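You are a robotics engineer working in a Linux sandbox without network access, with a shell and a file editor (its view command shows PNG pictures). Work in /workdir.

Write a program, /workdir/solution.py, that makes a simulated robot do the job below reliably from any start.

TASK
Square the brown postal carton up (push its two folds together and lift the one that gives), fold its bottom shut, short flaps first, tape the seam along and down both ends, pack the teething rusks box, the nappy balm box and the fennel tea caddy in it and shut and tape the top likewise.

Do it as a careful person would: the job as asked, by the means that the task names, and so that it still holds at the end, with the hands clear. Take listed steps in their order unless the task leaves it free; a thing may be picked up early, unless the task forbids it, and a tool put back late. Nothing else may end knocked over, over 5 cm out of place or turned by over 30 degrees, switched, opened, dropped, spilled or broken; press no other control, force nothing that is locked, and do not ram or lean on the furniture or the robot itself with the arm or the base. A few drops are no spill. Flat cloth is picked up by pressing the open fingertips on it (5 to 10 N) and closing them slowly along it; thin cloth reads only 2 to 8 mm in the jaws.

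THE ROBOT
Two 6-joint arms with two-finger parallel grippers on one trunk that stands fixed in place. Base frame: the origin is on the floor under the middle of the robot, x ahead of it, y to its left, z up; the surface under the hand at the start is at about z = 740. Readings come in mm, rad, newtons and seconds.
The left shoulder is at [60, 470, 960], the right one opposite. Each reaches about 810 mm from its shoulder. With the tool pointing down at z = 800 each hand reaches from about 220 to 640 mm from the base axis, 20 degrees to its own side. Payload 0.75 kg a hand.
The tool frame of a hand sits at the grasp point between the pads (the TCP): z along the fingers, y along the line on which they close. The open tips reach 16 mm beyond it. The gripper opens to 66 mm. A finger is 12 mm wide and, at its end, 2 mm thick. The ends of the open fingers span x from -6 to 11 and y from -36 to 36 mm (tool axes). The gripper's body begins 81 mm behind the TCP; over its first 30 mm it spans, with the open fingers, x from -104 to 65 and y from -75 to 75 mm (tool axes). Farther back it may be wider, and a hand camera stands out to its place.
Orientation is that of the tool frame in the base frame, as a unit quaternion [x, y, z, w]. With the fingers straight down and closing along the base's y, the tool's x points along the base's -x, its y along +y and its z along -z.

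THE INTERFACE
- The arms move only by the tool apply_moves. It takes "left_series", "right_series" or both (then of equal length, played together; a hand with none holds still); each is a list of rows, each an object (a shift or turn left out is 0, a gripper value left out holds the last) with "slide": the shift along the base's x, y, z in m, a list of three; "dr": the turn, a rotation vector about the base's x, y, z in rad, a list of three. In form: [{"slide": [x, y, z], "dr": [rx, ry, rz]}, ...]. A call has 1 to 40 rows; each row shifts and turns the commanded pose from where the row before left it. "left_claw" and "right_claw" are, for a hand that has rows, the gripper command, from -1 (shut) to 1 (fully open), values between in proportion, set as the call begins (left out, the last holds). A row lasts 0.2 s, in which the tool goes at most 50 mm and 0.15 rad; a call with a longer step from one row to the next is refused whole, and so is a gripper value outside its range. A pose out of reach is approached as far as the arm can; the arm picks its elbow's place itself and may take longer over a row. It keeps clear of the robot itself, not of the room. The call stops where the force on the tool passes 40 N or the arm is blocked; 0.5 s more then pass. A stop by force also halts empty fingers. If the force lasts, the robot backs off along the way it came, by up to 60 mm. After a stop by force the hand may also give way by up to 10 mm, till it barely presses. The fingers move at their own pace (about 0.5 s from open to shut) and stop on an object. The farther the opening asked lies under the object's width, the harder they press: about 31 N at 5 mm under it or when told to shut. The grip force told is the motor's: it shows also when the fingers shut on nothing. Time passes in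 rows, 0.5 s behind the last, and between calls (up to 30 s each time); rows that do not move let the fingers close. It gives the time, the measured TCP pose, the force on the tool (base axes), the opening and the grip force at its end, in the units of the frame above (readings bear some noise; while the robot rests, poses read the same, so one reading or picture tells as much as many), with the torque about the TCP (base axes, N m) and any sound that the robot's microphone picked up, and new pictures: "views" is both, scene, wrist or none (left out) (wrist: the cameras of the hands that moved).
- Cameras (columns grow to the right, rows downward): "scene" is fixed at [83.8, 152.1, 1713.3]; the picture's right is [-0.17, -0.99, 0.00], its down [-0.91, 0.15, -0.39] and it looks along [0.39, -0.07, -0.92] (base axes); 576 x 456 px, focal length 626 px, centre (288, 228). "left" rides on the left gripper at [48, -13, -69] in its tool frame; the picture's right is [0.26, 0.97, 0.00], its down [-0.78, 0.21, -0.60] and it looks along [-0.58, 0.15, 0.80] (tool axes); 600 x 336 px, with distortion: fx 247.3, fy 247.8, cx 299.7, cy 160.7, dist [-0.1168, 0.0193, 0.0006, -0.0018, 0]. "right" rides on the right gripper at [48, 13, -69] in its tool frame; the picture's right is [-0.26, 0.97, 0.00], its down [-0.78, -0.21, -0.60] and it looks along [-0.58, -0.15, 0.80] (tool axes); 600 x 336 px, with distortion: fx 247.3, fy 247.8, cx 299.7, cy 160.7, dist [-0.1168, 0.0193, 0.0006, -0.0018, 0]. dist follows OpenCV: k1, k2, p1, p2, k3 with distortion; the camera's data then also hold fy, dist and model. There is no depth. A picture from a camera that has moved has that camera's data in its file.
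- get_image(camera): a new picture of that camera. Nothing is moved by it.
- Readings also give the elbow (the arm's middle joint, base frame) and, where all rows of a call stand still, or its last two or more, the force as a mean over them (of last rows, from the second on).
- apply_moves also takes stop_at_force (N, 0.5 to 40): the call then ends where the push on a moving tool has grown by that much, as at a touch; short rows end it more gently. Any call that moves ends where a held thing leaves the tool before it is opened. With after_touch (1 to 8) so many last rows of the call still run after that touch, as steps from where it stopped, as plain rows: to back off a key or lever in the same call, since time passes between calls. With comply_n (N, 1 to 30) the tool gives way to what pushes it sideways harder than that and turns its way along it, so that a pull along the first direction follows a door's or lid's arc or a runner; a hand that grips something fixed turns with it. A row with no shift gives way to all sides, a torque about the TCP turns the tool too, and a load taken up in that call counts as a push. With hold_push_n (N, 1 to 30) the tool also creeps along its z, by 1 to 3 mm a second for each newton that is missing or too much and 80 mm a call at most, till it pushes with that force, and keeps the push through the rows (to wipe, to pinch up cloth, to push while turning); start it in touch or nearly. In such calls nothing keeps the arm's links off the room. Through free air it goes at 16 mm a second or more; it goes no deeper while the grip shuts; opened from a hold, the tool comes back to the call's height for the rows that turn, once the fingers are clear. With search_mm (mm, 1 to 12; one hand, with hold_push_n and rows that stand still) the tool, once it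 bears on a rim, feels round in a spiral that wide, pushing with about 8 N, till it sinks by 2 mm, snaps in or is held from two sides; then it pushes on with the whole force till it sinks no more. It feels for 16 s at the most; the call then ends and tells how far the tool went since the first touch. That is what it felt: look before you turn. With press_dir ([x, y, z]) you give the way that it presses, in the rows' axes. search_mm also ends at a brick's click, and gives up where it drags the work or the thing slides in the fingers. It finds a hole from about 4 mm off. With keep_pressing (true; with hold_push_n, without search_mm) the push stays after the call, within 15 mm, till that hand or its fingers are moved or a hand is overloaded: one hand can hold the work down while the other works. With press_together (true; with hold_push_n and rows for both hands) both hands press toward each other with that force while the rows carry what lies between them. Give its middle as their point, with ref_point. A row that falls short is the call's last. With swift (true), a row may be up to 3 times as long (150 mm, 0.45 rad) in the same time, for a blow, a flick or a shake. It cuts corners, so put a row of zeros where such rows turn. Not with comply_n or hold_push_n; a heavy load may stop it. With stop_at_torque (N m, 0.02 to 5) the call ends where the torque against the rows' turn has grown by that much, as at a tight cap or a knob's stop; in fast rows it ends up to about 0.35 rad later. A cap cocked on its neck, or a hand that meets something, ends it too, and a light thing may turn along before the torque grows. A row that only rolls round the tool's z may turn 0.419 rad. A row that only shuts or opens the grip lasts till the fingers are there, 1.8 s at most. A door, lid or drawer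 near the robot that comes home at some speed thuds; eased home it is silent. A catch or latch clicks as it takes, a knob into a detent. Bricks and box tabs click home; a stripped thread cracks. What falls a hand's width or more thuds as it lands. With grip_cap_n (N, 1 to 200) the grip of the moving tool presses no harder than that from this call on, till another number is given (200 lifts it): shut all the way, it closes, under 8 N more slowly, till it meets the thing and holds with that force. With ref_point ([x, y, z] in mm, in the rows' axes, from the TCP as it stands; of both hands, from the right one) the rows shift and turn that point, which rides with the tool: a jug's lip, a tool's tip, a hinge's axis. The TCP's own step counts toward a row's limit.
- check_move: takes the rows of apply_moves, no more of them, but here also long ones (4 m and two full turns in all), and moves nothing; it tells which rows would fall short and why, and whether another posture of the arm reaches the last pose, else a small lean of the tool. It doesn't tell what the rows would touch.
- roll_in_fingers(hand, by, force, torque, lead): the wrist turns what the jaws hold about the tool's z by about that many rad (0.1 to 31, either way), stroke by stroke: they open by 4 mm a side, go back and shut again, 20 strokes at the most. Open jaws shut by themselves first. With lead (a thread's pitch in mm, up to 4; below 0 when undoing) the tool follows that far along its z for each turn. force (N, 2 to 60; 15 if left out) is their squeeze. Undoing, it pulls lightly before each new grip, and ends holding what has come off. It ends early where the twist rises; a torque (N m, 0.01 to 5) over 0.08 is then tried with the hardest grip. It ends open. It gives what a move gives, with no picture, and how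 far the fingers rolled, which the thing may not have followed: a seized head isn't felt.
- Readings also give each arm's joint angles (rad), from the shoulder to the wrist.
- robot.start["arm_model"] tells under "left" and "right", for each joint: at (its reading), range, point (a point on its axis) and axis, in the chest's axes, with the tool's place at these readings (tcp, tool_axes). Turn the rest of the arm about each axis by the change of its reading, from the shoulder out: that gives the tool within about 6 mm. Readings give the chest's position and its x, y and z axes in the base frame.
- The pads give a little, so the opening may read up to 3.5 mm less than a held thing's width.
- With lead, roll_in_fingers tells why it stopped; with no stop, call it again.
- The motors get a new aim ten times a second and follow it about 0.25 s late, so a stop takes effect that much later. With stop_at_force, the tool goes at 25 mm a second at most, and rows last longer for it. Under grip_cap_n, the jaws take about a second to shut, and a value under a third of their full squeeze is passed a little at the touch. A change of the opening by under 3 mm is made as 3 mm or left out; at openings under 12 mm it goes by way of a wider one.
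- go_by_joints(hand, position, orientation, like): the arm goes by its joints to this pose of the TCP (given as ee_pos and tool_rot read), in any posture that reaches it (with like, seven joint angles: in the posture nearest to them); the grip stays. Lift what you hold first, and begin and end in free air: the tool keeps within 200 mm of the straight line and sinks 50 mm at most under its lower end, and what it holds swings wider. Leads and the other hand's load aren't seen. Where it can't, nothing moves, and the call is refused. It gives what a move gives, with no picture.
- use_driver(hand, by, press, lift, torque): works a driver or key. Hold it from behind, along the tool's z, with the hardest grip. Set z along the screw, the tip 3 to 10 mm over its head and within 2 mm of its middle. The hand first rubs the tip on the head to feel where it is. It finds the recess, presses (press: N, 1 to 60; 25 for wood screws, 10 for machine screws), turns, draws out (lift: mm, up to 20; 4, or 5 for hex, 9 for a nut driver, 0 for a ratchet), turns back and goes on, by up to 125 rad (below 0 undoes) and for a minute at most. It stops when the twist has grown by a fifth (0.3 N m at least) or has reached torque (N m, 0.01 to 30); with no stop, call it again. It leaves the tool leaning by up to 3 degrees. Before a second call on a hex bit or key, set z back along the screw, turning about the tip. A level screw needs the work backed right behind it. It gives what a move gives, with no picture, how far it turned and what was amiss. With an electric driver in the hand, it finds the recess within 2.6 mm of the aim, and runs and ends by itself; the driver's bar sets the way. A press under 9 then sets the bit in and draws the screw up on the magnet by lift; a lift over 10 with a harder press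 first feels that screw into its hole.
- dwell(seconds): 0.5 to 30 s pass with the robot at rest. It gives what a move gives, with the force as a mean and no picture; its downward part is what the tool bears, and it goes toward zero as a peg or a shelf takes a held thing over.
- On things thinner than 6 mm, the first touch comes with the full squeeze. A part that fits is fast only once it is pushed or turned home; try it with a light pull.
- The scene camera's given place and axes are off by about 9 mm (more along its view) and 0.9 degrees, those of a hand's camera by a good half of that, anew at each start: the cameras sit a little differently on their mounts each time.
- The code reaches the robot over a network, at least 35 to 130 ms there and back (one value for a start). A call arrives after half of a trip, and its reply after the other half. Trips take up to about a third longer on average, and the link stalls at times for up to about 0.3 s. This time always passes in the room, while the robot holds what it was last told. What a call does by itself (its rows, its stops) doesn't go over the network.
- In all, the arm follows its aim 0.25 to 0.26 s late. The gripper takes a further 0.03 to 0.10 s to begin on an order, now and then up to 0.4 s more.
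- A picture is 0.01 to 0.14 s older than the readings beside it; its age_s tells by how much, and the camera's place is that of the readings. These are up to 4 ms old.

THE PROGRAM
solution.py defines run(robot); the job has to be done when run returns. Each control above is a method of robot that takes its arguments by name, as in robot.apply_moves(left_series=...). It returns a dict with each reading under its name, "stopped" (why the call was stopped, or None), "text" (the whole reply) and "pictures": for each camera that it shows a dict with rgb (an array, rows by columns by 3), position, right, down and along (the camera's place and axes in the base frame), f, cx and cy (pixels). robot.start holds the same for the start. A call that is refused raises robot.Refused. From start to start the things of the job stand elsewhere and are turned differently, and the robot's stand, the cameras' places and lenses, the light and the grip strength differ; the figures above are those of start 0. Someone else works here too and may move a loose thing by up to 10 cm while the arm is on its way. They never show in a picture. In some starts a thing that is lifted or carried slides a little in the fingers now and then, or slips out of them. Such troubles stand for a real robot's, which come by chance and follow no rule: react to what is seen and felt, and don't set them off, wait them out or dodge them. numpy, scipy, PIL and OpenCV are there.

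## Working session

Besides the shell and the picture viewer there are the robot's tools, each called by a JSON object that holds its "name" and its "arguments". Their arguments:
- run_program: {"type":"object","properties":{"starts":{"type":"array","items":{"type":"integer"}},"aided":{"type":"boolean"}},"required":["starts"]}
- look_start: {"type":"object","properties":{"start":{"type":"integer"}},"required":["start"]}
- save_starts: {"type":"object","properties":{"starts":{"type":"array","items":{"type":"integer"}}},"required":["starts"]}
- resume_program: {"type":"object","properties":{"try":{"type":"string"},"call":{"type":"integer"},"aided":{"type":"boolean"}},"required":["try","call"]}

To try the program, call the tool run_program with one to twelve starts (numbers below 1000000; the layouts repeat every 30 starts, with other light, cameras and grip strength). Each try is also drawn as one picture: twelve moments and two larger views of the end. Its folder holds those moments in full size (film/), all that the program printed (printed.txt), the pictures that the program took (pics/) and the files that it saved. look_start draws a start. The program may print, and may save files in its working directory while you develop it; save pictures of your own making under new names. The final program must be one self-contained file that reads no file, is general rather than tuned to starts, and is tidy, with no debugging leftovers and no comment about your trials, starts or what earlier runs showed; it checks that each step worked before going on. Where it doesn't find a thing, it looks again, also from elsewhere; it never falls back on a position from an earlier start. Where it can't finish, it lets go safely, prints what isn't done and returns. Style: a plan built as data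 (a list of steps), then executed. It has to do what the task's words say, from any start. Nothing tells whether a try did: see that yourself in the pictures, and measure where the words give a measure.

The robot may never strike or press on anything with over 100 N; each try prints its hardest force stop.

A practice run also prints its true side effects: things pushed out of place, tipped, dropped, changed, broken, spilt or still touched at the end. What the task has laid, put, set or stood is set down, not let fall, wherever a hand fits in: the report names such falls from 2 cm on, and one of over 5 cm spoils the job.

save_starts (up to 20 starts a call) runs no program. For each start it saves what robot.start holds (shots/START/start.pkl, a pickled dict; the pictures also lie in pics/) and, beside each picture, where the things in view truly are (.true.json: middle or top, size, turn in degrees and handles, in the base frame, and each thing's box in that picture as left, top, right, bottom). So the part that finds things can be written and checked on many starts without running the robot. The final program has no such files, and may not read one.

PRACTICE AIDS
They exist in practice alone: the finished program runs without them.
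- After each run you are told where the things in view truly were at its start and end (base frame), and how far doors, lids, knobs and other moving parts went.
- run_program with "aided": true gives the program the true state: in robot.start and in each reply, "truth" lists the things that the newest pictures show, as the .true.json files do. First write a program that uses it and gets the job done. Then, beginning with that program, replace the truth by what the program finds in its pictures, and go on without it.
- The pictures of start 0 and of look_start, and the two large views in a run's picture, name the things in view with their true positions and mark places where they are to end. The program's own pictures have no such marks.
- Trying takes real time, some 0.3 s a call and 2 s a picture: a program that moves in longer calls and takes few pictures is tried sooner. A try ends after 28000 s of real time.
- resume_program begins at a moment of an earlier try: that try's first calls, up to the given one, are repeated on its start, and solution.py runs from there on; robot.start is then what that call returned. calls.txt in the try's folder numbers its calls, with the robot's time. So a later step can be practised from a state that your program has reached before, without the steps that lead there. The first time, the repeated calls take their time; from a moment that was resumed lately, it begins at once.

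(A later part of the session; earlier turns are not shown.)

```bash
cd /workdir; cat dev/f/g_carton.py
```

```text
# ---------------------------------------------------------------- the job's state

CLEAR = {"left": Pose(vec(280, 300, 1000), DOWN), "right": Pose(vec(300, -380, 1000), DOWN)}

Carried = namedtuple("Carried", "hand put_back")


class Job:
    def __init__(self, robot):
        self.arms = Arms(robot)
        self.eyes = Eyes(robot, self.arms)
        self.carton = Carton("lying", 400, 30, -90, 2)
        self.mishaps = Trouble, robot.Refused
        self.attempt, self.might_be = 0, []
        self.carried = self.gun_place = self.gun_slip = None
        self.brought = set()

    def look(self, *expected, cameras=()):
        self.carton = self.eyes.carton(expected or [self.carton], cameras)
        return self.carton

    def approach(self, move, site=Carton.site, **paths):
        """Brings the hands up to the carton and looks from there, anew if it is no longer where it was."""
        for _ in range(3):
            before = self.carton
            move(site(before), **paths)
            if self.look(cameras=HANDS).is_near(*before[1:4], 15, 6):
                return site(self.carton)
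        raise Trouble("the carton doesn't stay put")

    def stand_clear(self):
        self.arms.swing(**CLEAR)

    def take_stock(self):
        """After a mishap the carton may rest another way, and its walls and flaps may stand at any angle."""
        def variants(carton):
            if carton.stance == "lying":
                return [carton._replace(opening=angle) for angle in (2, 15, 30, 50, 70, 88)]
            return [carton._replace(left=angle, right=angle) for angle in (-25, 0, 20, 50, 88)]

        self.arms.grip(left=OPEN, right=OPEN)
        self.arms.swing(**both(lambda side: Pose(vec(360, 240 * side - 50, 1060), axes_zx(-Z, side * Y))))
        others = [variant for carton in (self.carton, *self.might_be) for variant in variants(carton)]
        carton = self.look(self.carton, *others, cameras=HANDS)
        for flap in Carton._fields[-4:] if carton.stance != "lying" else ():
            others = [carton._replace(**{flap: angle}) for angle in (-15, 20, 55, 90)]
            carton = self.look(carton, *others, cameras=HANDS)

    def put_back(self):
        """Returns what is still in the fingers to where it came from."""
        for _ in range(3):
            if self.carried and self.arms.hands[self.carried.hand].opening > 10:
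                with suppress(*self.mishaps):
                    self.carried.put_back()
        self.carried = None

    def let_go(self):
        """Eases off, draws the fingers back and takes the hands away."""
        hands = self.arms.hands
        self.arms.left.holds = self.arms.right.holds = False
        self.arms.right.load = Load()
        self.arms.go(speed=4, **{name: hand.goal._replace(force=ZERO) for name, hand in hands.items()})
        self.arms.grip(**{name: max(hand.opening, 40) for name, hand in hands.items()})
        backed = {name: moved(hand.goal, 10 * Z - 40 * hand.goal.axes[:, 2]) for name, hand in hands.items()}
        self.arms.fly(speed=12, **{name: [pose, in_reach(name, moved(pose, max(0, 1090 - pose.position[2]) * Z), 200)]
                                   for name, pose in backed.items()})


def survey(job):
    """Finds the flat carton. The hands' cameras then view it two ways, which shows how cameras and joints sit."""
    job.stand_clear()
    job.eyes.calibrate()
    job.look()
    job.approach(job.arms.fly, **both(lambda side: Pose(vec(85 - 225 * side, -10, 270), axes_zx(-Z, -side * X))))
    job.approach(job.arms.fly, **both(lambda side: Pose(vec(85 - 155 * side, -130, 240), rot(Z, 90) @ DOWN)))


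# ---------------------------------------------------------------- squaring up

FLAT_PLACE, SQUARING_PLACE = (315, 20, -90), (410, -60, -90)


def drag_into_reach(job):
    """Draws the flat carton clear of the other things, with the fingertips pressed on it."""
    arms, depth = job.arms, dict.fromkeys(HANDS, 0)

    def press(side, above=0, force=0):
        height = (9.7 + depth["left"] if side > 0 else 13.7 + depth["right"]) + above
        return tip_at(vec(85 - 135 * side, -28, height), axes_zx(-Z, -Y), -force * Z)

    if job.carton.opening > 12 or job.carton.is_near(*FLAT_PLACE, 20, 6):
        return
    arms.grip(left=0, right=0)
    site = job.approach(arms.fly, **both(press, [70]))
    arms.fly(site, **both(press, [20]))
    depth = arms.touch(site, **both(press))
    goal = Carton("lying", *FLAT_PLACE, 2)
    frames = [between(site, goal.site(), t) for t in np.linspace(0, 1, 6)]
    arms.go(speed=10, rest=2, **carried(both(press, [0, 8]), frames))
    arms.go(goal.site(), 4, **both(press, [0], [15]))
    arms.fly(goal.site(), **both(press, [90]))
    check(job.look(goal).is_near(*FLAT_PLACE, 35, 10), "the flat carton didn't come along")


def carried(grips, frames):
    return {name: [within(frame, grip[-1]) for frame in frames] for name, grip in grips.items()}


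def slanted(side, tilt):
    """Fingers that point down and toward the lying carton's middle, and close along its length."""
    return axes_zx(side * sind(tilt) * X - cosd(tilt) * Z, -Y)


class Squaring:
    """The left fingers stand on the table as a stop for the one fold; the right ones push the other fold toward it
    and lift it along its arc."""

    def __init__(self, job):
        self.job, self.arms = job, job.arms
        self.stop, self.fold = vec(-135, -15, 1.9), vec(292, -15, 0.75)
        self.site, self.opening = job.carton.site(), 2

    def tip(self, hand):
        return self.site.axes.T @ (hand.tip - self.site.position)

    def arc(self, opening):
        return self.fold + 170 * vec(cosd(opening) - 1, 0, sind(opening) - sind(2))

    def backstop(self, force=0, tilt=22, above=0):
        push = max(force / 2, force - 6) * X - min(force, 13) * (above == 0) * Z
        return tip_at(self.stop + above * Z, slanted(1, tilt), push)

    def push(self, opening, force, tilt, below=0):
        toward_stop = -unit(vec(240 + 170 * cosd(opening), 0, 170 * sind(opening)))
        return tip_at(self.arc(opening) - below * Z, slanted(-1, tilt), force * toward_stop)

    def astride(self, opening, above=0, down=0):
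        """Open fingers on both sides of the lifted fold; pushing it down drives it on along its arc."""
        axes = slanted(-1, 90 - opening / 2)
        point = self.arc(opening) + (1.5 + above) * Z + axes[:, 2] * (14 * cosd(opening / 2) - 3.5) / sind(opening / 2)
        return tip_at(point, axes, -(2.2 + down * cosd(opening)) / sind(opening) * (down > 0) * X - down * Z)

    def span(self):
        return np.linalg.norm(self.arms.left.tip - self.arms.right.tip)

    def take_hold(self, lift):
        """Feels for the table, then pushes the right fold, just above its crease, until the left one meets the stop."""
        arms, right = self.arms, self.arms.right

        def beside(side, above):
            return tip_at((self.stop if side > 0 else self.fold + 12 * X) + above * Z, slanted(side, 22))

        def poke(along, force=0):
            return tip_at(self.arc(self.opening) + along * X - (self.opening > 6) * 2 * Z, slanted(-1, 22), -force * X)

        def miss():
            return self.site.axes.T @ (right.pose.position - right.goal.position)

        arms.grip(left=6, right=0)
        site = self.site = self.job.approach(arms.fly, **both(beside, [90 + 100 * sind(self.job.carton.opening)]))
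        self.opening = self.job.carton.opening if self.job.carton.opening > 6 else 2
        feelers = ["left", "right"] if self.opening < 12 else ["left"]
        arms.fly(site, 15, **{name: beside(HANDS[name], 20) for name in feelers})
        arms.touch(site, **{name: beside(HANDS[name], 0) for name in feelers})
        self.stop, self.fold[2] = self.tip(arms.left), self.tip(arms.hands[feelers[-1]])[2] + lift
        arms.go(site, 6, left=self.backstop()._replace(force=-8 * Z), right=poke(14))
        for _ in range(4):
            arms.go(site, 2, right=[poke(12), poke(6)])
            right.trim(1, Z)
            if abs(miss()[2]) < 0.8:
                break
        for along in range(-2, -50, -4):
            arms.go(site, 2, right=poke(along))
            if miss()[0] > 3.5:
                break
            right.trim(0.6, Z)
        check(miss()[0] > 3.5, "the fingers missed the fold")
        self.fold[0] += along + miss()[0]
        arms.go(site, 2, left=self.backstop(9), right=poke(0, 6))

    def prise_open(self):
        """Lifts the fold a little and pushes ever harder until the walls part, which brings the folds closer."""
        arms, span = self.arms, self.span()

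        def lift(opening, force):
            return self.push(self.opening + opening, 0, 28)._replace(force=-force * X)

        if self.opening < 12:
            arms.go(self.site, 5, left=[self.backstop(10), self.backstop(12)], right=[lift(8, 7), lift(8, 13)])
            for force in (12, 16, 20, 24):
                arms.go(self.site, 5, rest=2, left=self.backstop(force), right=lift(18, force))
                if self.span() < span - 3:
                    break
        stages = ((24, 6), (35, 4))
        arms.go(self.site, 6, left=[self.backstop(force) for _, force in stages],
                right=[self.push(max(opening, self.opening + 18), force, 28) for opening, force in stages])
        check(self.span() < span - 9, "the fold didn't give")

    def seen_at(self, opening):
        return Carton("lying", *within(self.site, Pose(at_height(self.fold - 290 * X, 0) + 15 * Y, DOWN)).position[:2],
                      heading(self.site.axes[:, 0]), opening)

    def push_square(self):
        """Carries the half-open carton to where there is room, and bends it well past square, as it springs back."""
        arms, site, least = self.arms, self.site, min(self.opening + 18, 80)

        def push(opening, *how):
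            return self.push(max(opening, least), *how)

        arms.go(site, 6, left=self.backstop(3), right=[push(48, 3, 30, 1), push(60, 3, 30, 2)])
        arms.go(site, 2, left=self.backstop(2, above=5))
        site = self.site = Carton("lying", *SQUARING_PLACE).site()
        arms.go(site, 6, left=[self.backstop(4, 22, 7), self.backstop(3, 30, 7), self.backstop(3, 40, 7)],
                right=[push(60, 4, 30, 2), push(72, 3, 38, 3), push(80, 3, 45, 3)])
        arms.go(site, right=self.push(80, 0, 45, 3)._replace(force=-2 * X))
        arms.grip(right=28)
        above = arms.touch(site, right=self.astride(80)._replace(force=-2 * X))["right"]
        arms.go(site, 3, right=[self.astride(80, above, 10), self.astride(84, above, 11)])
        arms.go(site, 5, rest=0, right=[self.astride(88, above, 11), self.astride(94, above, 10)],
                left=[moved(self.backstop(0, 40, 12), -15 * X), moved(self.backstop(0, 42, 40), -35 * X)])
        arms.fly(site, 25, left=moved(self.backstop(0, 45, 200), -160 * X))
        over = ((100, 9), (107, 8), (114, 7), (120, 6), (126, 5), (132, 5))
        arms.go(site, 6, rest=2, right=[self.astride(opening, above, down) for opening, down in over])
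        arms.wait(30)
        arms.wait(30)
        back = ((125, 3), (115, 3), (105, 3), (97, 3), (90, 2), (80, 0))
        arms.go(site, 6, right=[self.astride(opening, above, down) for opening, down in back])
        arms.fly(site, 8, right=moved(self.astride(80, above), 25 * X + 40 * Z))


def square_up(job):
    if job.carton.opening > 76:
        return
    squaring = Squaring(job)
    job.might_be = [Carton("lying", *SQUARING_PLACE)]
    squaring.take_hold((9, 8, 10)[job.attempt % 3])
    squaring.prise_open()
    squaring.push_square()
    check(job.look(squaring.seen_at(86), squaring.seen_at(50)).opening > 76, "the carton sprang back")


# ---------------------------------------------------------------- moving the squared carton

INVERTED_PLACE, BOTTOM_TAPING_PLACE = (345, -18, 90), (385, -70, 11)
PACKING_PLACE, SHUTTING_PLACE, TOP_TAPING_PLACE = (378, 45, 0), (358, -55, -25), (385, -70, 13)


def tumble(job, grips, start, end, axis, heights, over):
    """Lifts the carton, rolls it by a quarter about an axis of the frame it is held by, and lowers it. `heights` are
    that frame's before and after, and `end` gives its place and axes but for the roll; it stops `over` that."""
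    frames = []
    for t in np.linspace(0, 1, 11):
        position, axes, _ = between(start, end, t)
        height = TABLE + heights[0] * cosd(90 * t) + heights[1] * sind(90 * t) + 18
        frames.append(Pose(at_height(position, height), axes @ rot(axis, 90 * t)))
    job.arms.go(speed=11, turn=0.06, **carried(grips, frames))
    down = moved(frames[-1], (over - 18) * Z)
    job.arms.go(down, 4, **grips)
    return down


def check_pinch(job):
    check(all(0.3 < hand.opening < 6 for hand in job.arms.hands.values()), "a hand missed its flap")


def stand_up(job):
    """Takes the lying carton by its short bottom flaps and stands it on its top flaps."""
    arms = job.arms

    def site(carton):
        return moved(carton.frame(), 58 * cosd(carton.opening) * carton.frame().axes[:, 0])

    def pinch(side, back=0, above=0):
        axes = rot(X, -10) @ axes_zy(Y, -X)
        return Pose(vec(-122 * side, -119, 58 + above) - back * axes[:, 2], axes)

    if job.carton.stance == "inverted":
        return
    job.might_be = [Carton("inverted", *INVERTED_PLACE)]
    arms.grip(left=43, right=43)
    arms.fly(site(job.carton), **both(pinch, [60, 120]))
    frame = job.approach(arms.fly, site, **both(pinch, [60, 10]))
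    check(job.carton.opening > 76, "the carton isn't square")
    arms.fly(frame, 10, **both(pinch, [45]))
    arms.go(frame, 8, **both(pinch))
    arms.grip(left=0, right=0)
    check_pinch(job)
    frame = tumble(job, both(pinch), frame, Pose(vec(345, -20, 0), rot(Z, -90)), -X, (88.5, 136.5), 3)
    arms.grip(left=40, right=40)
    arms.go(frame, 15, **both(pinch, [28]))
    arms.swing(left=Pose(vec(300, 300, 1060), DOWN), right=Pose(vec(300, -330, 1060), DOWN))
    job.look(*job.might_be)


# Where along the seam each hand pinches its long flap, and how it is held, so that both wrists stay within range.
ACROSS = {1: (0, rot(Y, 15) @ axes_zx(-Z, X)), -1: (-30, rot(Y, -52) @ axes_zx(-Z, -X))}
TURNING = {1: (0, rot(Y, 3) @ DOWN), -1: (-25, rot(Y, -45) @ DOWN)}
ALONG = {1: (0, DOWN), -1: (0, DOWN)}
BY_THE_ENDS = {1: (45, DOWN), -1: (45, DOWN)}


def long_pinch(holds, reach=66):
    def pinch(side, angle, back=0, force=0):
        along, axes = holds[side]
        flap = rot(X, side * (angle[side] if isinstance(angle, dict) else angle))
        point = vec(along, side * WIDE, LONG_WALL - SHORT_WALL) + flap @ (reach * Z - back * axes[:, 2])
        return tip_at(point, flap @ axes, -force * Z)
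    return pinch


def long_angles(carton):
    return {1: np.clip(carton.left, -30, 20), -1: np.clip(carton.right, -30, 20)}


def take_long_flaps(job, pinch):
    arms = job.arms
    site = job.approach(arms.fly, **both(pinch, (long_angles(job.carton), 55)))
    arms.fly(site, 10, **both(pinch, [long_angles(job.carton)]))
    arms.grip(left=0, right=0)
    check_pinch(job)
    return site


def bend_out(job, site, pinch, angle, force):
    """Bends both pinched long flaps outward by this angle, eases them back to where they will rest, and lets go."""
    arms, rest = job.arms, -0.57 * (angle - 10)
    arms.go(site, 10, 0.06, 3, **both(pinch, *[(a, 0, force) for a in np.linspace(0, -angle, 6)]))
    arms.go(site, 10, 0.06, **both(pinch, *[[a] for a in np.linspace(-angle, rest, 4)]))
    arms.grip(left=40, right=40)
    arms.fly(site, 20, **both(pinch, (rest, 60)))
    return rest


def spread_long_flaps(job, holds=ACROSS, angle=34, force=4):
    """Makes room for the hands between the long flaps."""
    arms, pinch = job.arms, long_pinch(holds)
    angles = long_angles(job.carton)
    if job.attempt and max(angles.values()) < -0.3 * angle:
        return
    arms.grip(left=40, right=40)
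    arms.fly(job.carton.site(), **both(pinch, (angles, 110)))
    site = take_long_flaps(job, pinch)
    rest = bend_out(job, site, pinch, angle, force)
    arms.fly(site, 20, **both(pinch, (0, 120)))
    carton = job.look(job.carton._replace(left=rest, right=rest))
    check(max(carton.left, carton.right) < -4, "the long flaps didn't stay spread")


def slide(job, x, y, yaw, slack=1):
    """Slides the standing carton to this place by its long flaps, and again if it ends up too far off."""
    arms = job.arms
    for _ in range(3):
        if job.carton.is_near(x, y, yaw, 9 * slack, 4 * slack):
            return
        holds = ALONG if job.carton.yaw < 50 else TURNING if yaw < 50 else ACROSS
        pinch, angles = long_pinch(holds), long_angles(job.carton)
        arms.grip(left=40, right=40)
        arms.swing(job.carton.site(), **both(pinch, (angles, 90 if holds is ALONG else 62)))
        site, angles = take_long_flaps(job, pinch), long_angles(job.carton)
        goal = job.carton._replace(x=x, y=y, yaw=yaw)
        job.might_be = [goal, goal._replace(yaw=(job.carton.yaw + yaw) / 2)]
        frames = [between(site, goal.site(), t) for t in np.linspace(0, 1, 10)]
        arms.go(speed=11, turn=0.08, rest=2, **carried(both(pinch, [angles]), frames))
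        arms.grip(left=40, right=40)
        arms.fly(goal.site(), 20, **both(pinch, (angles, 70 if holds is ALONG else 50)))
        job.look(goal)
    check(job.carton.is_near(x, y, yaw, 15 * slack, 6 * slack), "the carton didn't slide into place")


def tip_over(job):
    """Clamps the inverted carton between the hands and rolls it onto its far end."""
    arms = job.arms

    def site(carton):
        return within(carton.site(), Pose(vec(-25, 0, -SHORT_WALL), np.eye(3)))

    def clamp(side, half, force=0, above=0, tilt=0):
        return tip_at(vec(0, side * half, above), rot(X, side * (tilt - 90)) @ axes_zx(-Z, side * Y), -side * force * Y)

    if job.carton.stance == "on end":
        return
    job.might_be = [Carton("on end", 412, -20, 0)]
    arms.swing(site(job.carton), **both(clamp, (170, 0, 170, 40)))
    arms.grip(left=63, right=63)
    frame = job.approach(arms.fly, site, **both(clamp, (150, 0, 100, 30)))
    arms.fly(frame, **both(clamp, (115, 0, 20, 15), [105]))
    arms.go(frame, 4, **both(clamp, [88.5], (88.5, 10)))
    frame = tumble(job, both(clamp, (88.5, 10)), frame, Pose(vec(410, -20, 0), np.eye(3)), Y, (136.5, 148.5), -3)
    arms.go(moved(frame, 3 * Z), 4, **both(clamp, [88.5], [110]))
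    arms.fly(moved(frame, 63 * Z), **both(clamp, [140]))
    job.look(*job.might_be)


def set_upright(job):
    """Takes the carton by its long top flaps, sets it on its bottom and spreads those flaps."""
    arms, pinch = job.arms, long_pinch(BY_THE_ENDS, 60)

    def site(carton):
        return moved(carton.site(), -SHORT_WALL * carton.site().axes[:, 2])

    def hold(side, back=0, above=0, out=0):
        return moved(pinch(side, 0, back), vec(above, side * out, SHORT_WALL))

    if job.carton.stance == "upright":
        return spread_long_flaps(job, ALONG, 52, 0)
    job.might_be = [Carton("upright", *PACKING_PLACE)]
    arms.swing(**both(lambda side: Pose(vec(300, 260 * side - 20, 1000), rot(Y, -45) @ DOWN)))
    arms.grip(left=43, right=43)
    arms.fly(site(job.carton), **both(hold, (70, 30, 60)))
    frame = job.approach(arms.fly, site, **both(hold, (60, 10)))
    arms.fly(frame, 10, **both(hold, [45]))
    arms.go(frame, 8, **both(hold))
    arms.grip(left=0, right=0)
    check_pinch(job)
    frame = tumble(job, both(hold), frame, Pose(vec(372, 45, 0), rot(Y, -90)), Y, (123.5, 52.25), -5)
    frame = moved(frame, SHORT_WALL * Z)
    rest = bend_out(job, frame, pinch, 52, 0)
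    arms.fly(frame, 20, **both(lambda side: moved(pinch(side, rest, 110), 40 * side * Y)))
    job.look(job.might_be[0]._replace(left=rest, right=rest))


# ---------------------------------------------------------------- folding the flaps

def on_flap(outward, hinge, radius, angle, axes, off, force):
    """Fingertips `off` the outer face of a flap that is folded in by this angle, `radius` from its hinge."""
    normal = outward * cosd(angle) + Z * sind(angle)
    return tip_at(hinge + radius * (Z * cosd(angle) - outward * sind(angle)) + off * normal, axes, -force * normal)


def on_short_flap(end, angle, off, force, tilt, roll=0):
    axes = rot(X, roll) @ rot(Y, end * tilt) @ axes_zx(-Z, -end * X)
    off += 2 + 6 * abs(cosd(angle + tilt))
    return on_flap(end * X, end * LONG * X, np.interp(angle, [90, 150], [66, 60]), angle, axes, off, force)


def on_long_flap(side, angle, off=0, force=0):
    tilt = np.interp(angle, [-25, 40, 90], [58, 42, 35])
    axes = rot(X, -side * tilt) @ axes_zx(-Z, -side * Y)
    off += 2 + 6 * abs(cosd(angle + tilt))
    return on_flap(side * Y, vec(20, side * WIDE, 3.5), np.interp(angle, [40, 90], [68, 56]), angle, axes, off, force)


def beside(side, along=20, out=170, above=130):
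    return tip_at(vec(along, side * out, above), rot(X, -side * 40) @ axes_zx(-Z, -side * Y))


def short_fold(*angles):
    return [(angle, 0, min(angle / 25, 4)) for angle in angles]


OVERBEND, EASE_BACK = short_fold(105, 120, 130, 140, 155), [[angle] for angle in (140, 125, 110, 95, 80)]


def fold_bottom_short_flaps(job):
    """Bends both short flaps far into the empty carton, so that they spring back no farther than level."""
    arms = job.arms

    def push(side, angle, off=0, force=0):
        return on_short_flap(side, angle, off, force, np.interp(angle, [0, 70, 100, 150], [40, 30, 22, 0]))

    def above(side):
        return tip_at(vec(150 * side, 0, 150), rot(Y, 30 * side) @ axes_zx(-Z, -side * X))

    def on_the_way(side):
        return tip_at(vec(190 * side, 0, 190), rot(Y, 20 * side) @ axes_zx(-Z, Y))

    arms.fly(job.carton.site(), **both(on_the_way))
    arms.grip(left=59, right=59)
    site = job.approach(arms.fly, **both(above))
    arms.fly(site, 15, **both(push, (0, 30), (0, 12)))
    arms.go(site, 6, **both(push, *short_fold(0, 15, 30, 45, 60, 75, 90), *OVERBEND))
    arms.wait(15)
    arms.go(site, 8, **both(push, *EASE_BACK))
    arms.fly(site, **both(above))
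    carton = job.look(job.carton._replace(near=100, far=100), cameras=HANDS)
    check(min(carton.near, carton.far) > 84, "the short flaps sprang back")


def fold_top_short_flaps(job):
    """Bends the far flap well in, over the empty half, and the near one, over the goods, until it is level."""
    arms = job.arms

    def push(side, angle, off=0, force=0):
        if side > 0:
            return on_short_flap(-1, angle, off, force, np.interp(angle, [0, 70, 100], [40, 30, 25]))
        tilt = np.interp(angle, [0, 70, 100, 150], [25, 15, 10, -5])
        return on_short_flap(1, angle, off, force, tilt, np.interp(angle, [0, 30, 60], [30, 15, 0]))

    def above(side, angle, off, height):
        pose = push(side, angle, off)
        return tip_at(at_height(pose.position + TO_TIP * pose.axes[:, 2], height), pose.axes)

    arms.grip(left=50, right=50)
    site = job.approach(arms.swing, **both(above, (0, 30, 140)))
    arms.fly(site, 15, **both(push, (0, 30), (0, 12)))
    arms.go(site, 6, **both(push, *short_fold(0, 15, 30, 45, 60, 75, 92)))
    arms.go(site, 6, right=both(push, *OVERBEND)["right"])
    arms.wait(15)
    arms.go(site, 8, left=[push(1, angle) for angle in (85, 75, 65, 55, 45)], right=both(push, *EASE_BACK)["right"])
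    arms.fly(site, left=above(1, 30, 0, 130), right=above(-1, 50, 0, 130))
    check(job.look(job.carton._replace(near=55, far=98), cameras=HANDS).far > 84, "the far flap sprang back")


def long_fold(first):
    angles = (first, 0, 15, 30, 45, 60, 75, 90)
    return [(angle, 0, np.interp(angle, [first, 30, 90], [0, 3, 8.5])) for angle in angles]


def check_pressed(job, *hands):
    for hand in hands:
        check(hand.tip[2] < job.carton.site().position[2] + 18, f"the {hand.name} long flap doesn't go down")


def fold_bottom_long_flaps(job):
    arms = job.arms
    arms.grip(left=59, right=59)
    site = job.approach(arms.swing if job.attempt else arms.fly, **both(beside))
    arms.fly(site, 15, **both(on_long_flap, (-15, 35), (-15, 12)))
    arms.go(site, 6, **both(on_long_flap, *long_fold(-15)))
    check_pressed(job, arms.left, arms.right)


def fold_top_long_flaps(job):
    """The left hand keeps the near flap level until the right long flap lies on it."""
    arms = job.arms

    def on_near_flap(angle, off=0, force=0):
        axes = rot(Y, -np.interp(angle, [0, 60, 90], [30, 20, 10])) @ rot(Z, -15) @ axes_zx(-Z, -Y)
        return on_flap(-X, vec(-LONG, 35, 0), np.interp(angle, [0, 90], [66, 55]), angle, axes, off + 4, force)

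    def fold(name):
        arms.fly(site, 15, **{name: both(on_long_flap, (-23, 35), (-23, 12))[name]})
        arms.go(site, 6, **{name: both(on_long_flap, *long_fold(-23))[name]})
        check_pressed(job, arms.hands[name])

    if job.carton.near > 80:
        arms.grip(left=59, right=59)
        site = job.approach(arms.swing, **both(beside, (20, 180)))
        fold("right")
        return fold("left")
    arms.grip(left=0, right=59)
    site = job.approach(arms.swing, left=on_near_flap(50, 75), right=beside(-1, out=180))
    arms.go(site, 8, rest=2, left=[on_near_flap(*stage) for stage in ((50, 15), (60, 0, 2), (75, 0, 3), (92, 0, 4))])
    fold("right")
    arms.fly(site, 15, left=[on_near_flap(90, 10), on_near_flap(90, 115)._replace(axes=on_near_flap(40).axes)])
    arms.fly(site, left=beside(1, out=180))
    arms.grip(left=59)
    fold("left")


HOLDING = rot(Z, -25) @ rot(Y, -38) @ DOWN


def hold_shut(job):
    """The left hand takes over both long flaps, one finger on each, near the seam's near end."""
    arms, site = job.arms, job.carton.site()

    def across_seam(angle, off=0, force=0):
        return moved(on_flap(Y, vec(-70, WIDE - 30, 7.2), 57, angle, HOLDING, 1.75, force), off * Z)

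    arms.wait(5)
    arms.go(site, 8, rest=0, left=[on_long_flap(1, angle) for angle in (80, 65, 50, 35)])
    arms.fly(site, left=[beside(1, 0, 120, 120), tip_at(vec(-70, 90, 120), rot(Z, -25) @ rot(Y, -20) @ DOWN),
                         across_seam(45, 45)])
    arms.grip(left=OPEN)
    arms.fly(site, 10, left=across_seam(45, 12))
    stages = ((50, 1), (60, 3), (75, 6), (90, 10), (90, 14))
    arms.go(site, 5, rest=2, left=[across_seam(angle, 0, force) for angle, force in stages])
    arms.go(site, 5, rest=0, right=on_long_flap(-1, 90))
    arms.fly(site, 20, right=[on_long_flap(-1, 90, 25), beside(-1, above=120)])
    arms.swing(right=CLEAR["right"])
    carton = job.look(job.carton._replace(left=90, right=90, near=92, far=92))
    check(min(carton.left, carton.right) > 78, "a long flap got away")
```

View /workdir/runs/091_start90/film.png

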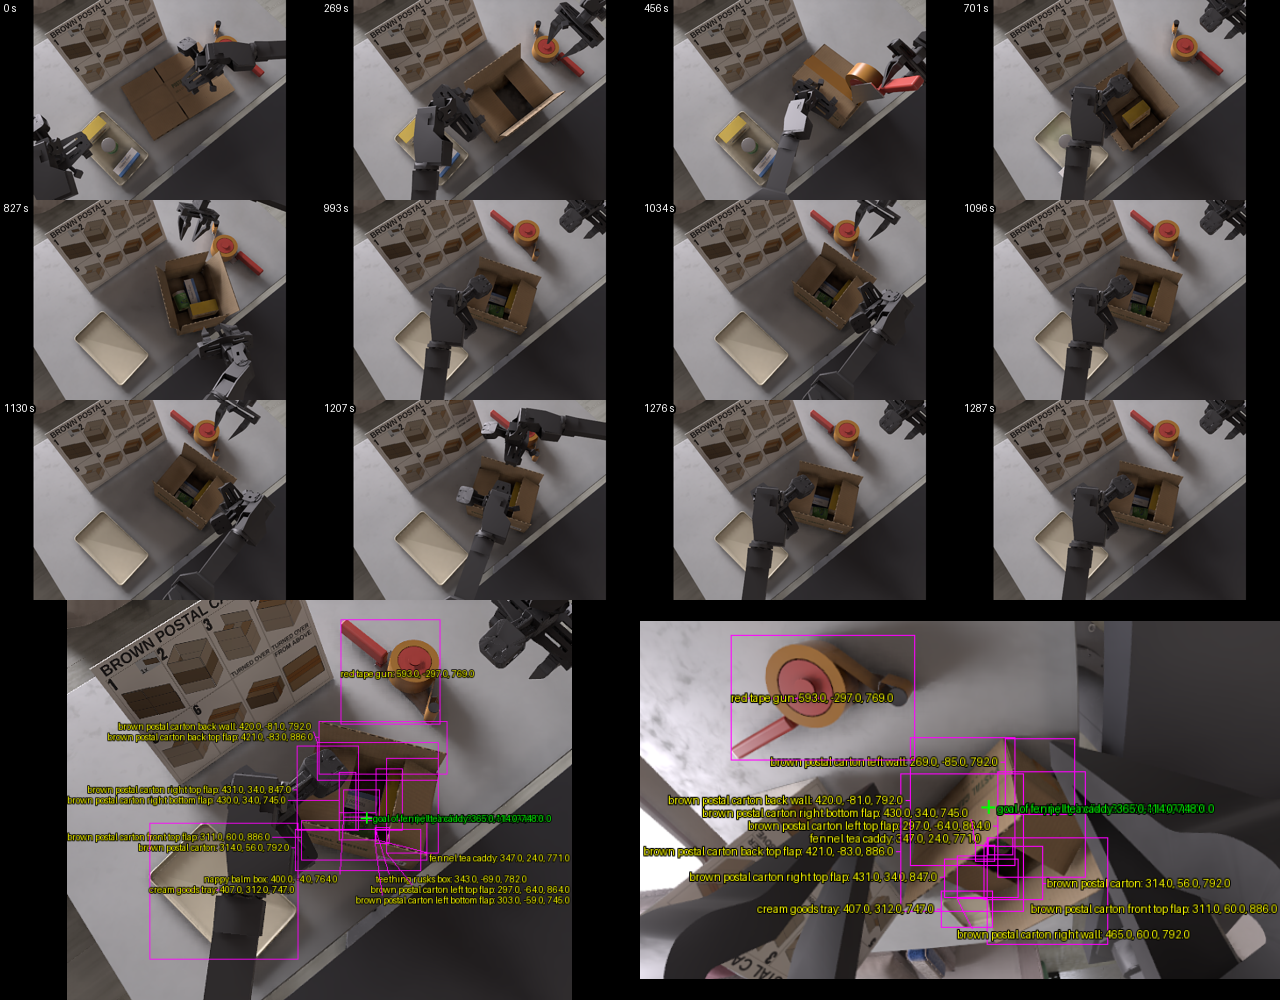

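```bash
cd /workdir; cat dev/f/h_things.py dev/f/i_plan.py; ls runs/091_start90 runs/091_start90/film; ls runs/091_start90/pics | tail -70 | tr '\n' ' '
```

```text
# ---------------------------------------------------------------- picking things up

def find(job, name, thing):
    """Looks for a thing with a hand's camera, from one place after another; None if it is nowhere to be seen."""
    side = HANDS[name]
    job.arms.grip(**{name: OPEN})
    for x, y, z in ((290, 340, 1000), (380, 380, 1030), (250, 440, 1030), (350, 220, 1080)):
        job.arms.swing(**{name: Pose(vec(x, side * y, z), DOWN)})
        seen = job.eyes.thing(name, thing._replace(x=x + 140, y=side * y), 220)
        if seen:
            return seen
    return None


def close_in(job, name, thing, grasp, opening):
    """Finds a thing and lowers the open fingers round it, looking again on the way; gives the thing as it lies."""
    arms, backward = job.arms, grasp.axes[:, 0] * vec(1, 1, 0)
    for _ in range(3):
        seen = find(job, name, thing)
        check(seen, f"the {thing.name} isn't to be seen")
        thing = seen
        for move, above, back in ((arms.swing, 130, 45), (arms.fly, 55, 25)):
            move(thing.site(), **{name: moved(grasp, above * Z + back * backward)})
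            seen = job.eyes.thing(name, thing, 25)
            if not seen or np.hypot(seen.x - thing.x, seen.y - thing.y) > 25:
                arms.fly(thing.site(), **{name: moved(grasp, 150 * Z)})
                break
            thing = seen
        else:
            arms.grip(**{name: opening})
            arms.fly(thing.site(), 15, **{name: moved(grasp, 42 * Z)})
            arms.go(thing.site(), 8, **{name: grasp})
            return thing
    raise Trouble(f"the {thing.name} doesn't stay put")


# ---------------------------------------------------------------- packing

FLOOR = 747.0


def pack(job, good, height, width, grasp, turn, spots):
    """Carries one of the goods into the carton, lowers it at the first of `spots` and shoves it on to the second.
    `grasp` is how deep the fingers take it, how far they lean and how far they are off its middle."""
    arms, (depth, lean, off) = job.arms, grasp
    grasp = tip_at(vec(off, 0, height - depth), rot(Y, lean) @ axes_zx(-Z, -X))
    if good.name in job.brought and not find(job, "left", good):
        return
    good = close_in(job, "left", good, grasp, width + 18)
    arms.grip(15, left=0)

    def set_down(frame):
        arms.go(frame, 4, left=[moved(grasp, 6 * Z), moved(grasp, -2 * Z)])
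        arms.grip(left=width + 12)
        job.carried = None

    def put_back():
        here, over, near = arms.left.goal, *within(good.site(), [moved(grasp, 200 * Z), moved(grasp, 20 * Z)])
        arms.fly(speed=15, left=[here._replace(position=at_height(here.position, over.position[2])), over, near])
        set_down(good.site())

    def check_grip():
        check(abs(arms.left.opening - width) < 6, f"the {good.name} isn't in the fingers")

    def inside(spot, above=0):
        frame = within(job.carton.site(), Pose(vec(*spot, 0), rot(Z, turn - 90)))
        return frame._replace(position=at_height(frame.position, FLOOR + above))

    check_grip()
    arms.go(good.site(), 8, left=moved(grasp, 30 * Z))
    job.carried = Carried("left", put_back)
    lifted, over = moved(good.site(), 156 * Z), inside(spots[0], 198)
    passing = Pose(over.position + 200 * Y, slerp(lifted.axes, over.axes, 0.6))
    arms.fly(speed=25, left=[within(frame, grasp) for frame in (lifted, passing)])
    job.look()
    job.brought.add(good.name)
    arms.fly(inside(spots[0], 198), 25, left=grasp)
    check_grip()
    arms.fly(inside(spots[0], 50), 15, left=grasp)
    arms.go(speed=6, left=[within(frame, grasp) for frame in (inside(spots[0], 8), inside(spots[1], 6))])
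    check_grip()
    set_down(inside(spots[1]))
    way_out = inside(spots[1], 30), inside(mix(vec(*spots[1]), vec(*spots[0]), 0.4), 70), inside(spots[1], 160)
    arms.fly(speed=15, left=[within(frame, grasp) for frame in way_out])
    top = points_in(inside(spots[1]), [(x, y, height) for x in range(-14, 15, 4) for y in range(-14, 15, 4)])
    card = job.eyes.colour_at("left", "kraft", top)[0]
    arms.fly(moved(inside(spots[1], 183), 200 * Y), left=grasp)
    check((card < 0.7).sum() >= (card > 0.7).sum() / 3, f"the {good.name} isn't to be seen in the carton")


# ---------------------------------------------------------------- taping

ROLLER, ROLLER_RADIUS, GUN_WEIGHT, GUN_CENTRE = vec(142.5, -51.5, 0), 12.0, 3.5, vec(20, 0, 0)


def gun_load(weight):
    return Load(weight, *[GUN_GRIP.axes.T @ (point - GUN_GRIP.position) for point in (GUN_CENTRE, ROLLER)])


def nose_down(pitch):
    return rot(Y, pitch) @ rot(X, 90)


def raising(gun, slip):
    """The grip's path that rears the lying gun up on its nose, so that its weight never twists it in the fingers."""
    lying, grip = gun.site(), moved(GUN_GRIP, max(0, -slip[5] - 4) * Z)
    roller, reared = lying.position + lying.axes @ ROLLER, rot(Z, min(5, gun.yaw)) @ nose_down(66)
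    path = []
    for t in np.linspace(0, 1, 13):
        axes = slerp(lying.axes, reared, t)
        flat = axes[2, 2]
        height = TABLE + 29 * flat + ROLLER_RADIUS * np.sqrt(max(0, 1 - flat ** 2)) + 150 * max(0, 0.6 - flat)
        nose = at_height(roller - 110 * t * lying.axes[:, 0], height)
        path.append(within(Pose(nose - axes @ ROLLER, axes), grip))
    return path


def check_handle(job):
    check(14 < job.arms.right.opening < 32, "the tape gun's handle isn't in the fingers")


def take_gun(job):
    arms = job.arms
    gun = close_in(job, "right", GUN, GUN_GRIP, 53)
    job.gun_place, job.gun_slip = job.gun_place or gun, np.zeros(6)
    arms.grip(right=0)
    check_handle(job)
    job.carried = Carried("right", lambda: lay_gun_down(job))
    arms.go(speed=12, turn=0.06, right=raising(gun, job.gun_slip)[1:])
    check_handle(job)
    arms.right.load = gun_load(GUN_WEIGHT)


def lay_gun_down(job):
    arms, path = job.arms, raising(job.gun_place, job.gun_slip)[::-1]
    job.carried = Carried("right", lambda: lay_gun_down(job))
    arms.go(speed=20, right=[moved(path[0], 60 * Z), path[0]])
    arms.right.load = gun_load(2)
    arms.go(speed=10, turn=0.06, rest=2, right=path[1:])
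    arms.right.load, job.carried = Load(), None
    arms.grip(right=53)
    arms.fly(speed=20, right=moved(path[-1], 130 * Z))


class Taping:
    """Leads the gun's roller over the carton. A waypoint is the roller's place along the seam and above the flaps, the
    gun's pitch, and the push along the seam and upward. After each move a look tells where the roller truly is."""

    def __init__(self, job):
        self.job, self.arms = job, job.arms
        self.shift, self.twist = np.zeros((2, 3))
        self.roller, self.last, self.sounds = None, None, ""
        job.carried = Carried("right", self.break_off)

    def site(self):
        return moved(self.job.carton.site(), 5.25 * Z)

    def pose(self, along, above, pitch, push=(0, 0), aside=0):
        axes, force = from_rotvec(self.twist) @ nose_down(pitch), vec(push[0], 0, push[1])
        moment = np.cross(axes @ (ROLLER - GUN_GRIP.position), force)
        moment += np.cross(axes @ (GUN_CENTRE - GUN_GRIP.position), 2 * Z)
        give = rot(Z, moment @ axes[:, 2] / 110)
        position = vec(along, aside, above) + self.shift + axes @ (GUN_GRIP.position - ROLLER)
        return Pose(position, axes @ give @ GUN_GRIP.axes, force)

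    def go(self, *waypoints, speed=4, free=(0, 0)):
        """`free` tells whether nothing holds the roller along the seam, and up and down, so that a miss that way can
        be made up for. Gives whether tape was heard to run."""
        self.last = waypoints[-1]
        self.arms.go(self.site(), speed, rest=2, right=[self.pose(*waypoint) for waypoint in waypoints])
        heard = self.arms.heard
        self.sounds += heard
        check_handle(self.job)
        gun, self.job.carton, self.job.gun_slip = self.job.eyes.held_gun(self.job.carton, self.job.gun_slip)
        gun = within(inverted(self.site()), gun)
        self.roller = gun.position + gun.axes @ ROLLER
        along, above, pitch, *rest = waypoints[-1]
        wanted = vec(along, rest[1] if len(rest) > 1 else 0, above)
        self.shift -= vec(0.8 * free[0], 0.6, 0.8 * free[1]) * (self.roller - wanted)
        self.twist += 0.4 * vec(1, all(free), 1) * to_rotvec(nose_down(pitch) @ gun.axes.T)
        return "rip" in heard

    def far_end(self):
        self.go((160, 50, 56, (0, 0), -120), speed=25, free=(1, 1))
        self.go((160, 40, 56), speed=20, free=(1, 1))
        self.go((158, 10, 56), (158, -44, 58), speed=8, free=(1, 1))
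        self.go((150, -46, 58), speed=8, free=(1, 1))
        pitch, force = 77, 3
        self.go((140, -46, 60, (-1, 0)), (135, -46, pitch, (-force, 0)))
        while "rip" not in self.sounds:
            pitch, force = pitch + 1, force + 1
            check(force < 9, "the tape doesn't take on the far end")
            self.go((135, -46, pitch, (-force, 0)))
        push = (-max(force + 0.8, 5.5), 0)
        self.go((135, -46, pitch, push), (135, -28, pitch, push))
        self.go((135, -6, pitch - 2, push))

    def top(self):
        push = (-1.5, -8)
        self.go((135, -6, 72), (139, 6, 66), (132, 20, 66))
        self.go((108, 20, 66), free=(1, 1))
        self.go((104, 12, 66), (102, 11, 66, push))
        self.go((78, 11, 66, push))
        hold_aside(self.job)
        along = 78
        while self.roller[0] > -109:
            along -= min(30, self.roller[0] + 114)
            check(along > -150, "the roller doesn't get along the seam")
            self.go((along, 11, 66, push))
        return along

    def near_end(self, along):
        self.go((along, 11, 66), (self.roller[0] - 8, 19, 58), (-132, 18, 40), (-143, 8, 28), free=(1, 1))
        above, force = -11, 6
        self.go((-142, above, 28), free=(1, 1))
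        if abs(self.roller[2] - above) > 3:
            self.go((-142, above, 28), free=(1, 1))
        while not self.go((-135, above, 28), (-135, above, 28, (force, 0))):
            force += 1.5
            check(force < 12, "the tape doesn't take on the near end")
        check(self.roller[2] < 0, "the roller slipped off the near end")
        while self.roller[2] > -41:
            above -= min(14, self.roller[2] + 45)
            check(above > -65, "the roller doesn't get down the near end")
            self.go((-135, above, 28, (force + 1, -1)))
        check("snap" not in self.sounds, "the tape parted on the way")
        self.go((-135, above, 28), (-150, above, 30), (-157, 6, 38))
        self.go((-165, 60, 45), speed=8)
        self.go((-100, 85, 60, (0, 0), -200), speed=20)
        check("snap" in self.sounds, "the tape wasn't cut")

    def break_off(self):
        """Takes the gun off the carton from wherever it is, which cuts the tape, and lays it down."""
        along, above, pitch = self.last[:3]
        along, above = (160 * np.sign(along), above) if abs(along) > LONG else (along, max(above, 20))
        way = (along, above, pitch), (along, 80, mix(pitch, 60, 0.6)), (along, 85, 60, (0, 0), -200)
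        self.arms.go(self.site(), 8, right=[self.pose(*waypoint) for waypoint in way])
        lay_gun_down(self.job)


BESIDE_SEAM = rot(X, -40) @ axes_zx(-Z, -Y)


def hold_aside(job):
    """Once the tape holds the far end, the left hand moves out of the gun's way and presses the left flap."""
    arms, site = job.arms, job.carton.site()
    arms.go(site, 5, rest=0, left=tip_at(vec(-70, 0, 9), HOLDING))
    arms.fly(site, 20, left=[tip_at(vec(-82, 3, 24), HOLDING), tip_at(vec(-90, 110, 50), HOLDING),
                             tip_at(vec(-20, 110, 50), BESIDE_SEAM), tip_at(vec(-10, 62, 25), BESIDE_SEAM)])
    arms.go(site, 4, rest=2, left=[tip_at(vec(-10, 56, 9), BESIDE_SEAM, -force * Z) for force in (0, 15)])


def tape_seam(job):
    arms, site = job.arms, job.carton.site()
    take_gun(job)
    taping = Taping(job)
    taping.far_end()
    taping.near_end(taping.top())
    arms.go(site, 5, rest=0, left=tip_at(vec(-10, 56, 9), BESIDE_SEAM))
    arms.fly(site, 20, left=[tip_at(vec(-10, out, above), BESIDE_SEAM) for out, above in ((62, 40), (170, 120))])
    lay_gun_down(job)
    check_tape(job)


def check_tape(job):
    """All along the seam the tape must show, more orange than the card on either side."""
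    site = job.look().site()
    lines = [points_in(site, [(along, aside, 5) for along in range(-110, 111, 10)]) for aside in (-50, -12, 12, 50)]
    right, *tape, left = job.eyes.colour_at("scene", "orange", *lines)
    bare = np.minimum(*tape) < np.fmin(left, right) + 0.15
    check(bare.sum() < 4, "the tape doesn't cover the seam")
# ---------------------------------------------------------------- the plan

# `back` is how many of the steps before it are done over when a step is tried again, and `place` is where both hands
# reach the standing carton for it.
Step = namedtuple("Step", "what action arguments back place", defaults=[(), 0, None])
ATTEMPTS = 4

PLAN = [
    Step("find the carton", survey),
    Step("draw the flat carton into reach", drag_into_reach),
    Step("square the carton up", square_up, back=1),
    Step("stand it bottom up", stand_up, back=1),
    Step("spread the long bottom flaps", spread_long_flaps, place=INVERTED_PLACE),
    Step("fold the short bottom flaps", fold_bottom_short_flaps, place=INVERTED_PLACE),
    Step("turn the seam toward the gun", slide, BOTTOM_TAPING_PLACE),
    Step("fold the long bottom flaps", fold_bottom_long_flaps, place=BOTTOM_TAPING_PLACE),
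    Step("hold the bottom shut", hold_shut, back=1),
    Step("tape the bottom", tape_seam, back=2),
    Step("tip the carton over", tip_over),
    Step("set it on its bottom", set_upright),
    Step("pack the teething rusks box", pack, (RUSKS, 70, 46, (22, -12, 0), 0, ((-20, -13), (-44, -13))),
         place=PACKING_PLACE),
    Step("pack the nappy balm box", pack, (BALM, 34, 40, (16, -12, -15), 90, ((45, -12), (-17, -12))),
         place=PACKING_PLACE),
    Step("pack the fennel tea caddy", pack, (CADDY, 72, 53, (22, 10, 0), 0, ((-12, 45), (-12, 45))),
         place=PACKING_PLACE),
    Step("turn the carton for its short flaps", slide, SHUTTING_PLACE),
    Step("fold the short top flaps", fold_top_short_flaps, place=SHUTTING_PLACE),
    Step("turn the seam toward the gun", slide, TOP_TAPING_PLACE),
    Step("fold the long top flaps", fold_top_long_flaps, place=TOP_TAPING_PLACE),
    Step("hold the top shut", hold_shut, back=1),
    Step("tape the top", tape_seam, back=2),
    Step("take the hands away", Job.stand_clear),
]


def succeeds(job, steps):
    """Carries out the steps. After a mishap it frees the hands and looks how things stand."""
    try:
        for step in steps:
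            if step.place and max(job.carton.left, job.carton.right) < 25:
                slide(job, *step.place, slack=3)
            step.action(job, *step.arguments)
            job.might_be = []
        return True
    except job.mishaps as mishap:
        print(f"Trying to {step.what}: {mishap}.")
    for remedy in (job.put_back, job.let_go, job.take_stock):
        try:
            remedy()
        except job.mishaps as mishap:
            print(f"After that: {mishap}.")
    return False


def run(robot):
    job = Job(robot)
    for index, step in enumerate(PLAN):
        for job.attempt in range(ATTEMPTS):
            if succeeds(job, PLAN[index - (step.back if job.attempt else 0):index + 1]):
                break
        else:
            print("Not done:", "; ".join(step.what for step in PLAN[index:]))
            return
    print("The carton is packed and taped.")
runs/091_start90:
calls.txt
cases.pkl
film
film.png
log.txt
moves.txt
pics
printed.txt
solution.py
steps.pkl

runs/091_start90/film:
00_0s.png
01_269s.png
02_456s.png
03_701s.png
04_827s.png
05_993s.png
06_1034s.png
07_1096s.png
08_1130s.png
09_1207s.png
10_1276s.png
11_1287s.png
605_right.json 605_right.png 606_scene.json 606_scene.png 607_left.json 607_left.png 608_right.json 608_right.png 609_scene.json 609_scene.png 610_left.json 610_left.png 611_right.json 611_right.png 612_scene.json 612_scene.png 613_left.json 613_left.png 614_right.json 614_right.png 615_scene.json 615_scene.png 616_left.json 616_left.png 617_right.json 617_right.png 621_scene.json 621_scene.png 622_left.json 622_left.png 623_right.json 623_right.png 629_scene.json 629_scene.png 632_scene.json 632_scene.png 633_left.json 633_left.png 634_right.json 634_right.png 648_scene.json 648_scene.png 649_left.json 649_left.png 650_right.json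 650_right.png 651_scene.json 651_scene.png 652_left.json 652_left.png 653_right.json 653_right.png 654_scene.json 654_scene.png 655_left.json 655_left.png 656_right.json 656_right.png 657_scene.json 657_scene.png 658_left.json 658_left.png 659_right.json 659_right.png 660_scene.json 660_scene.png 661_left.json 661_left.png 662_right.json 662_right.png 
```

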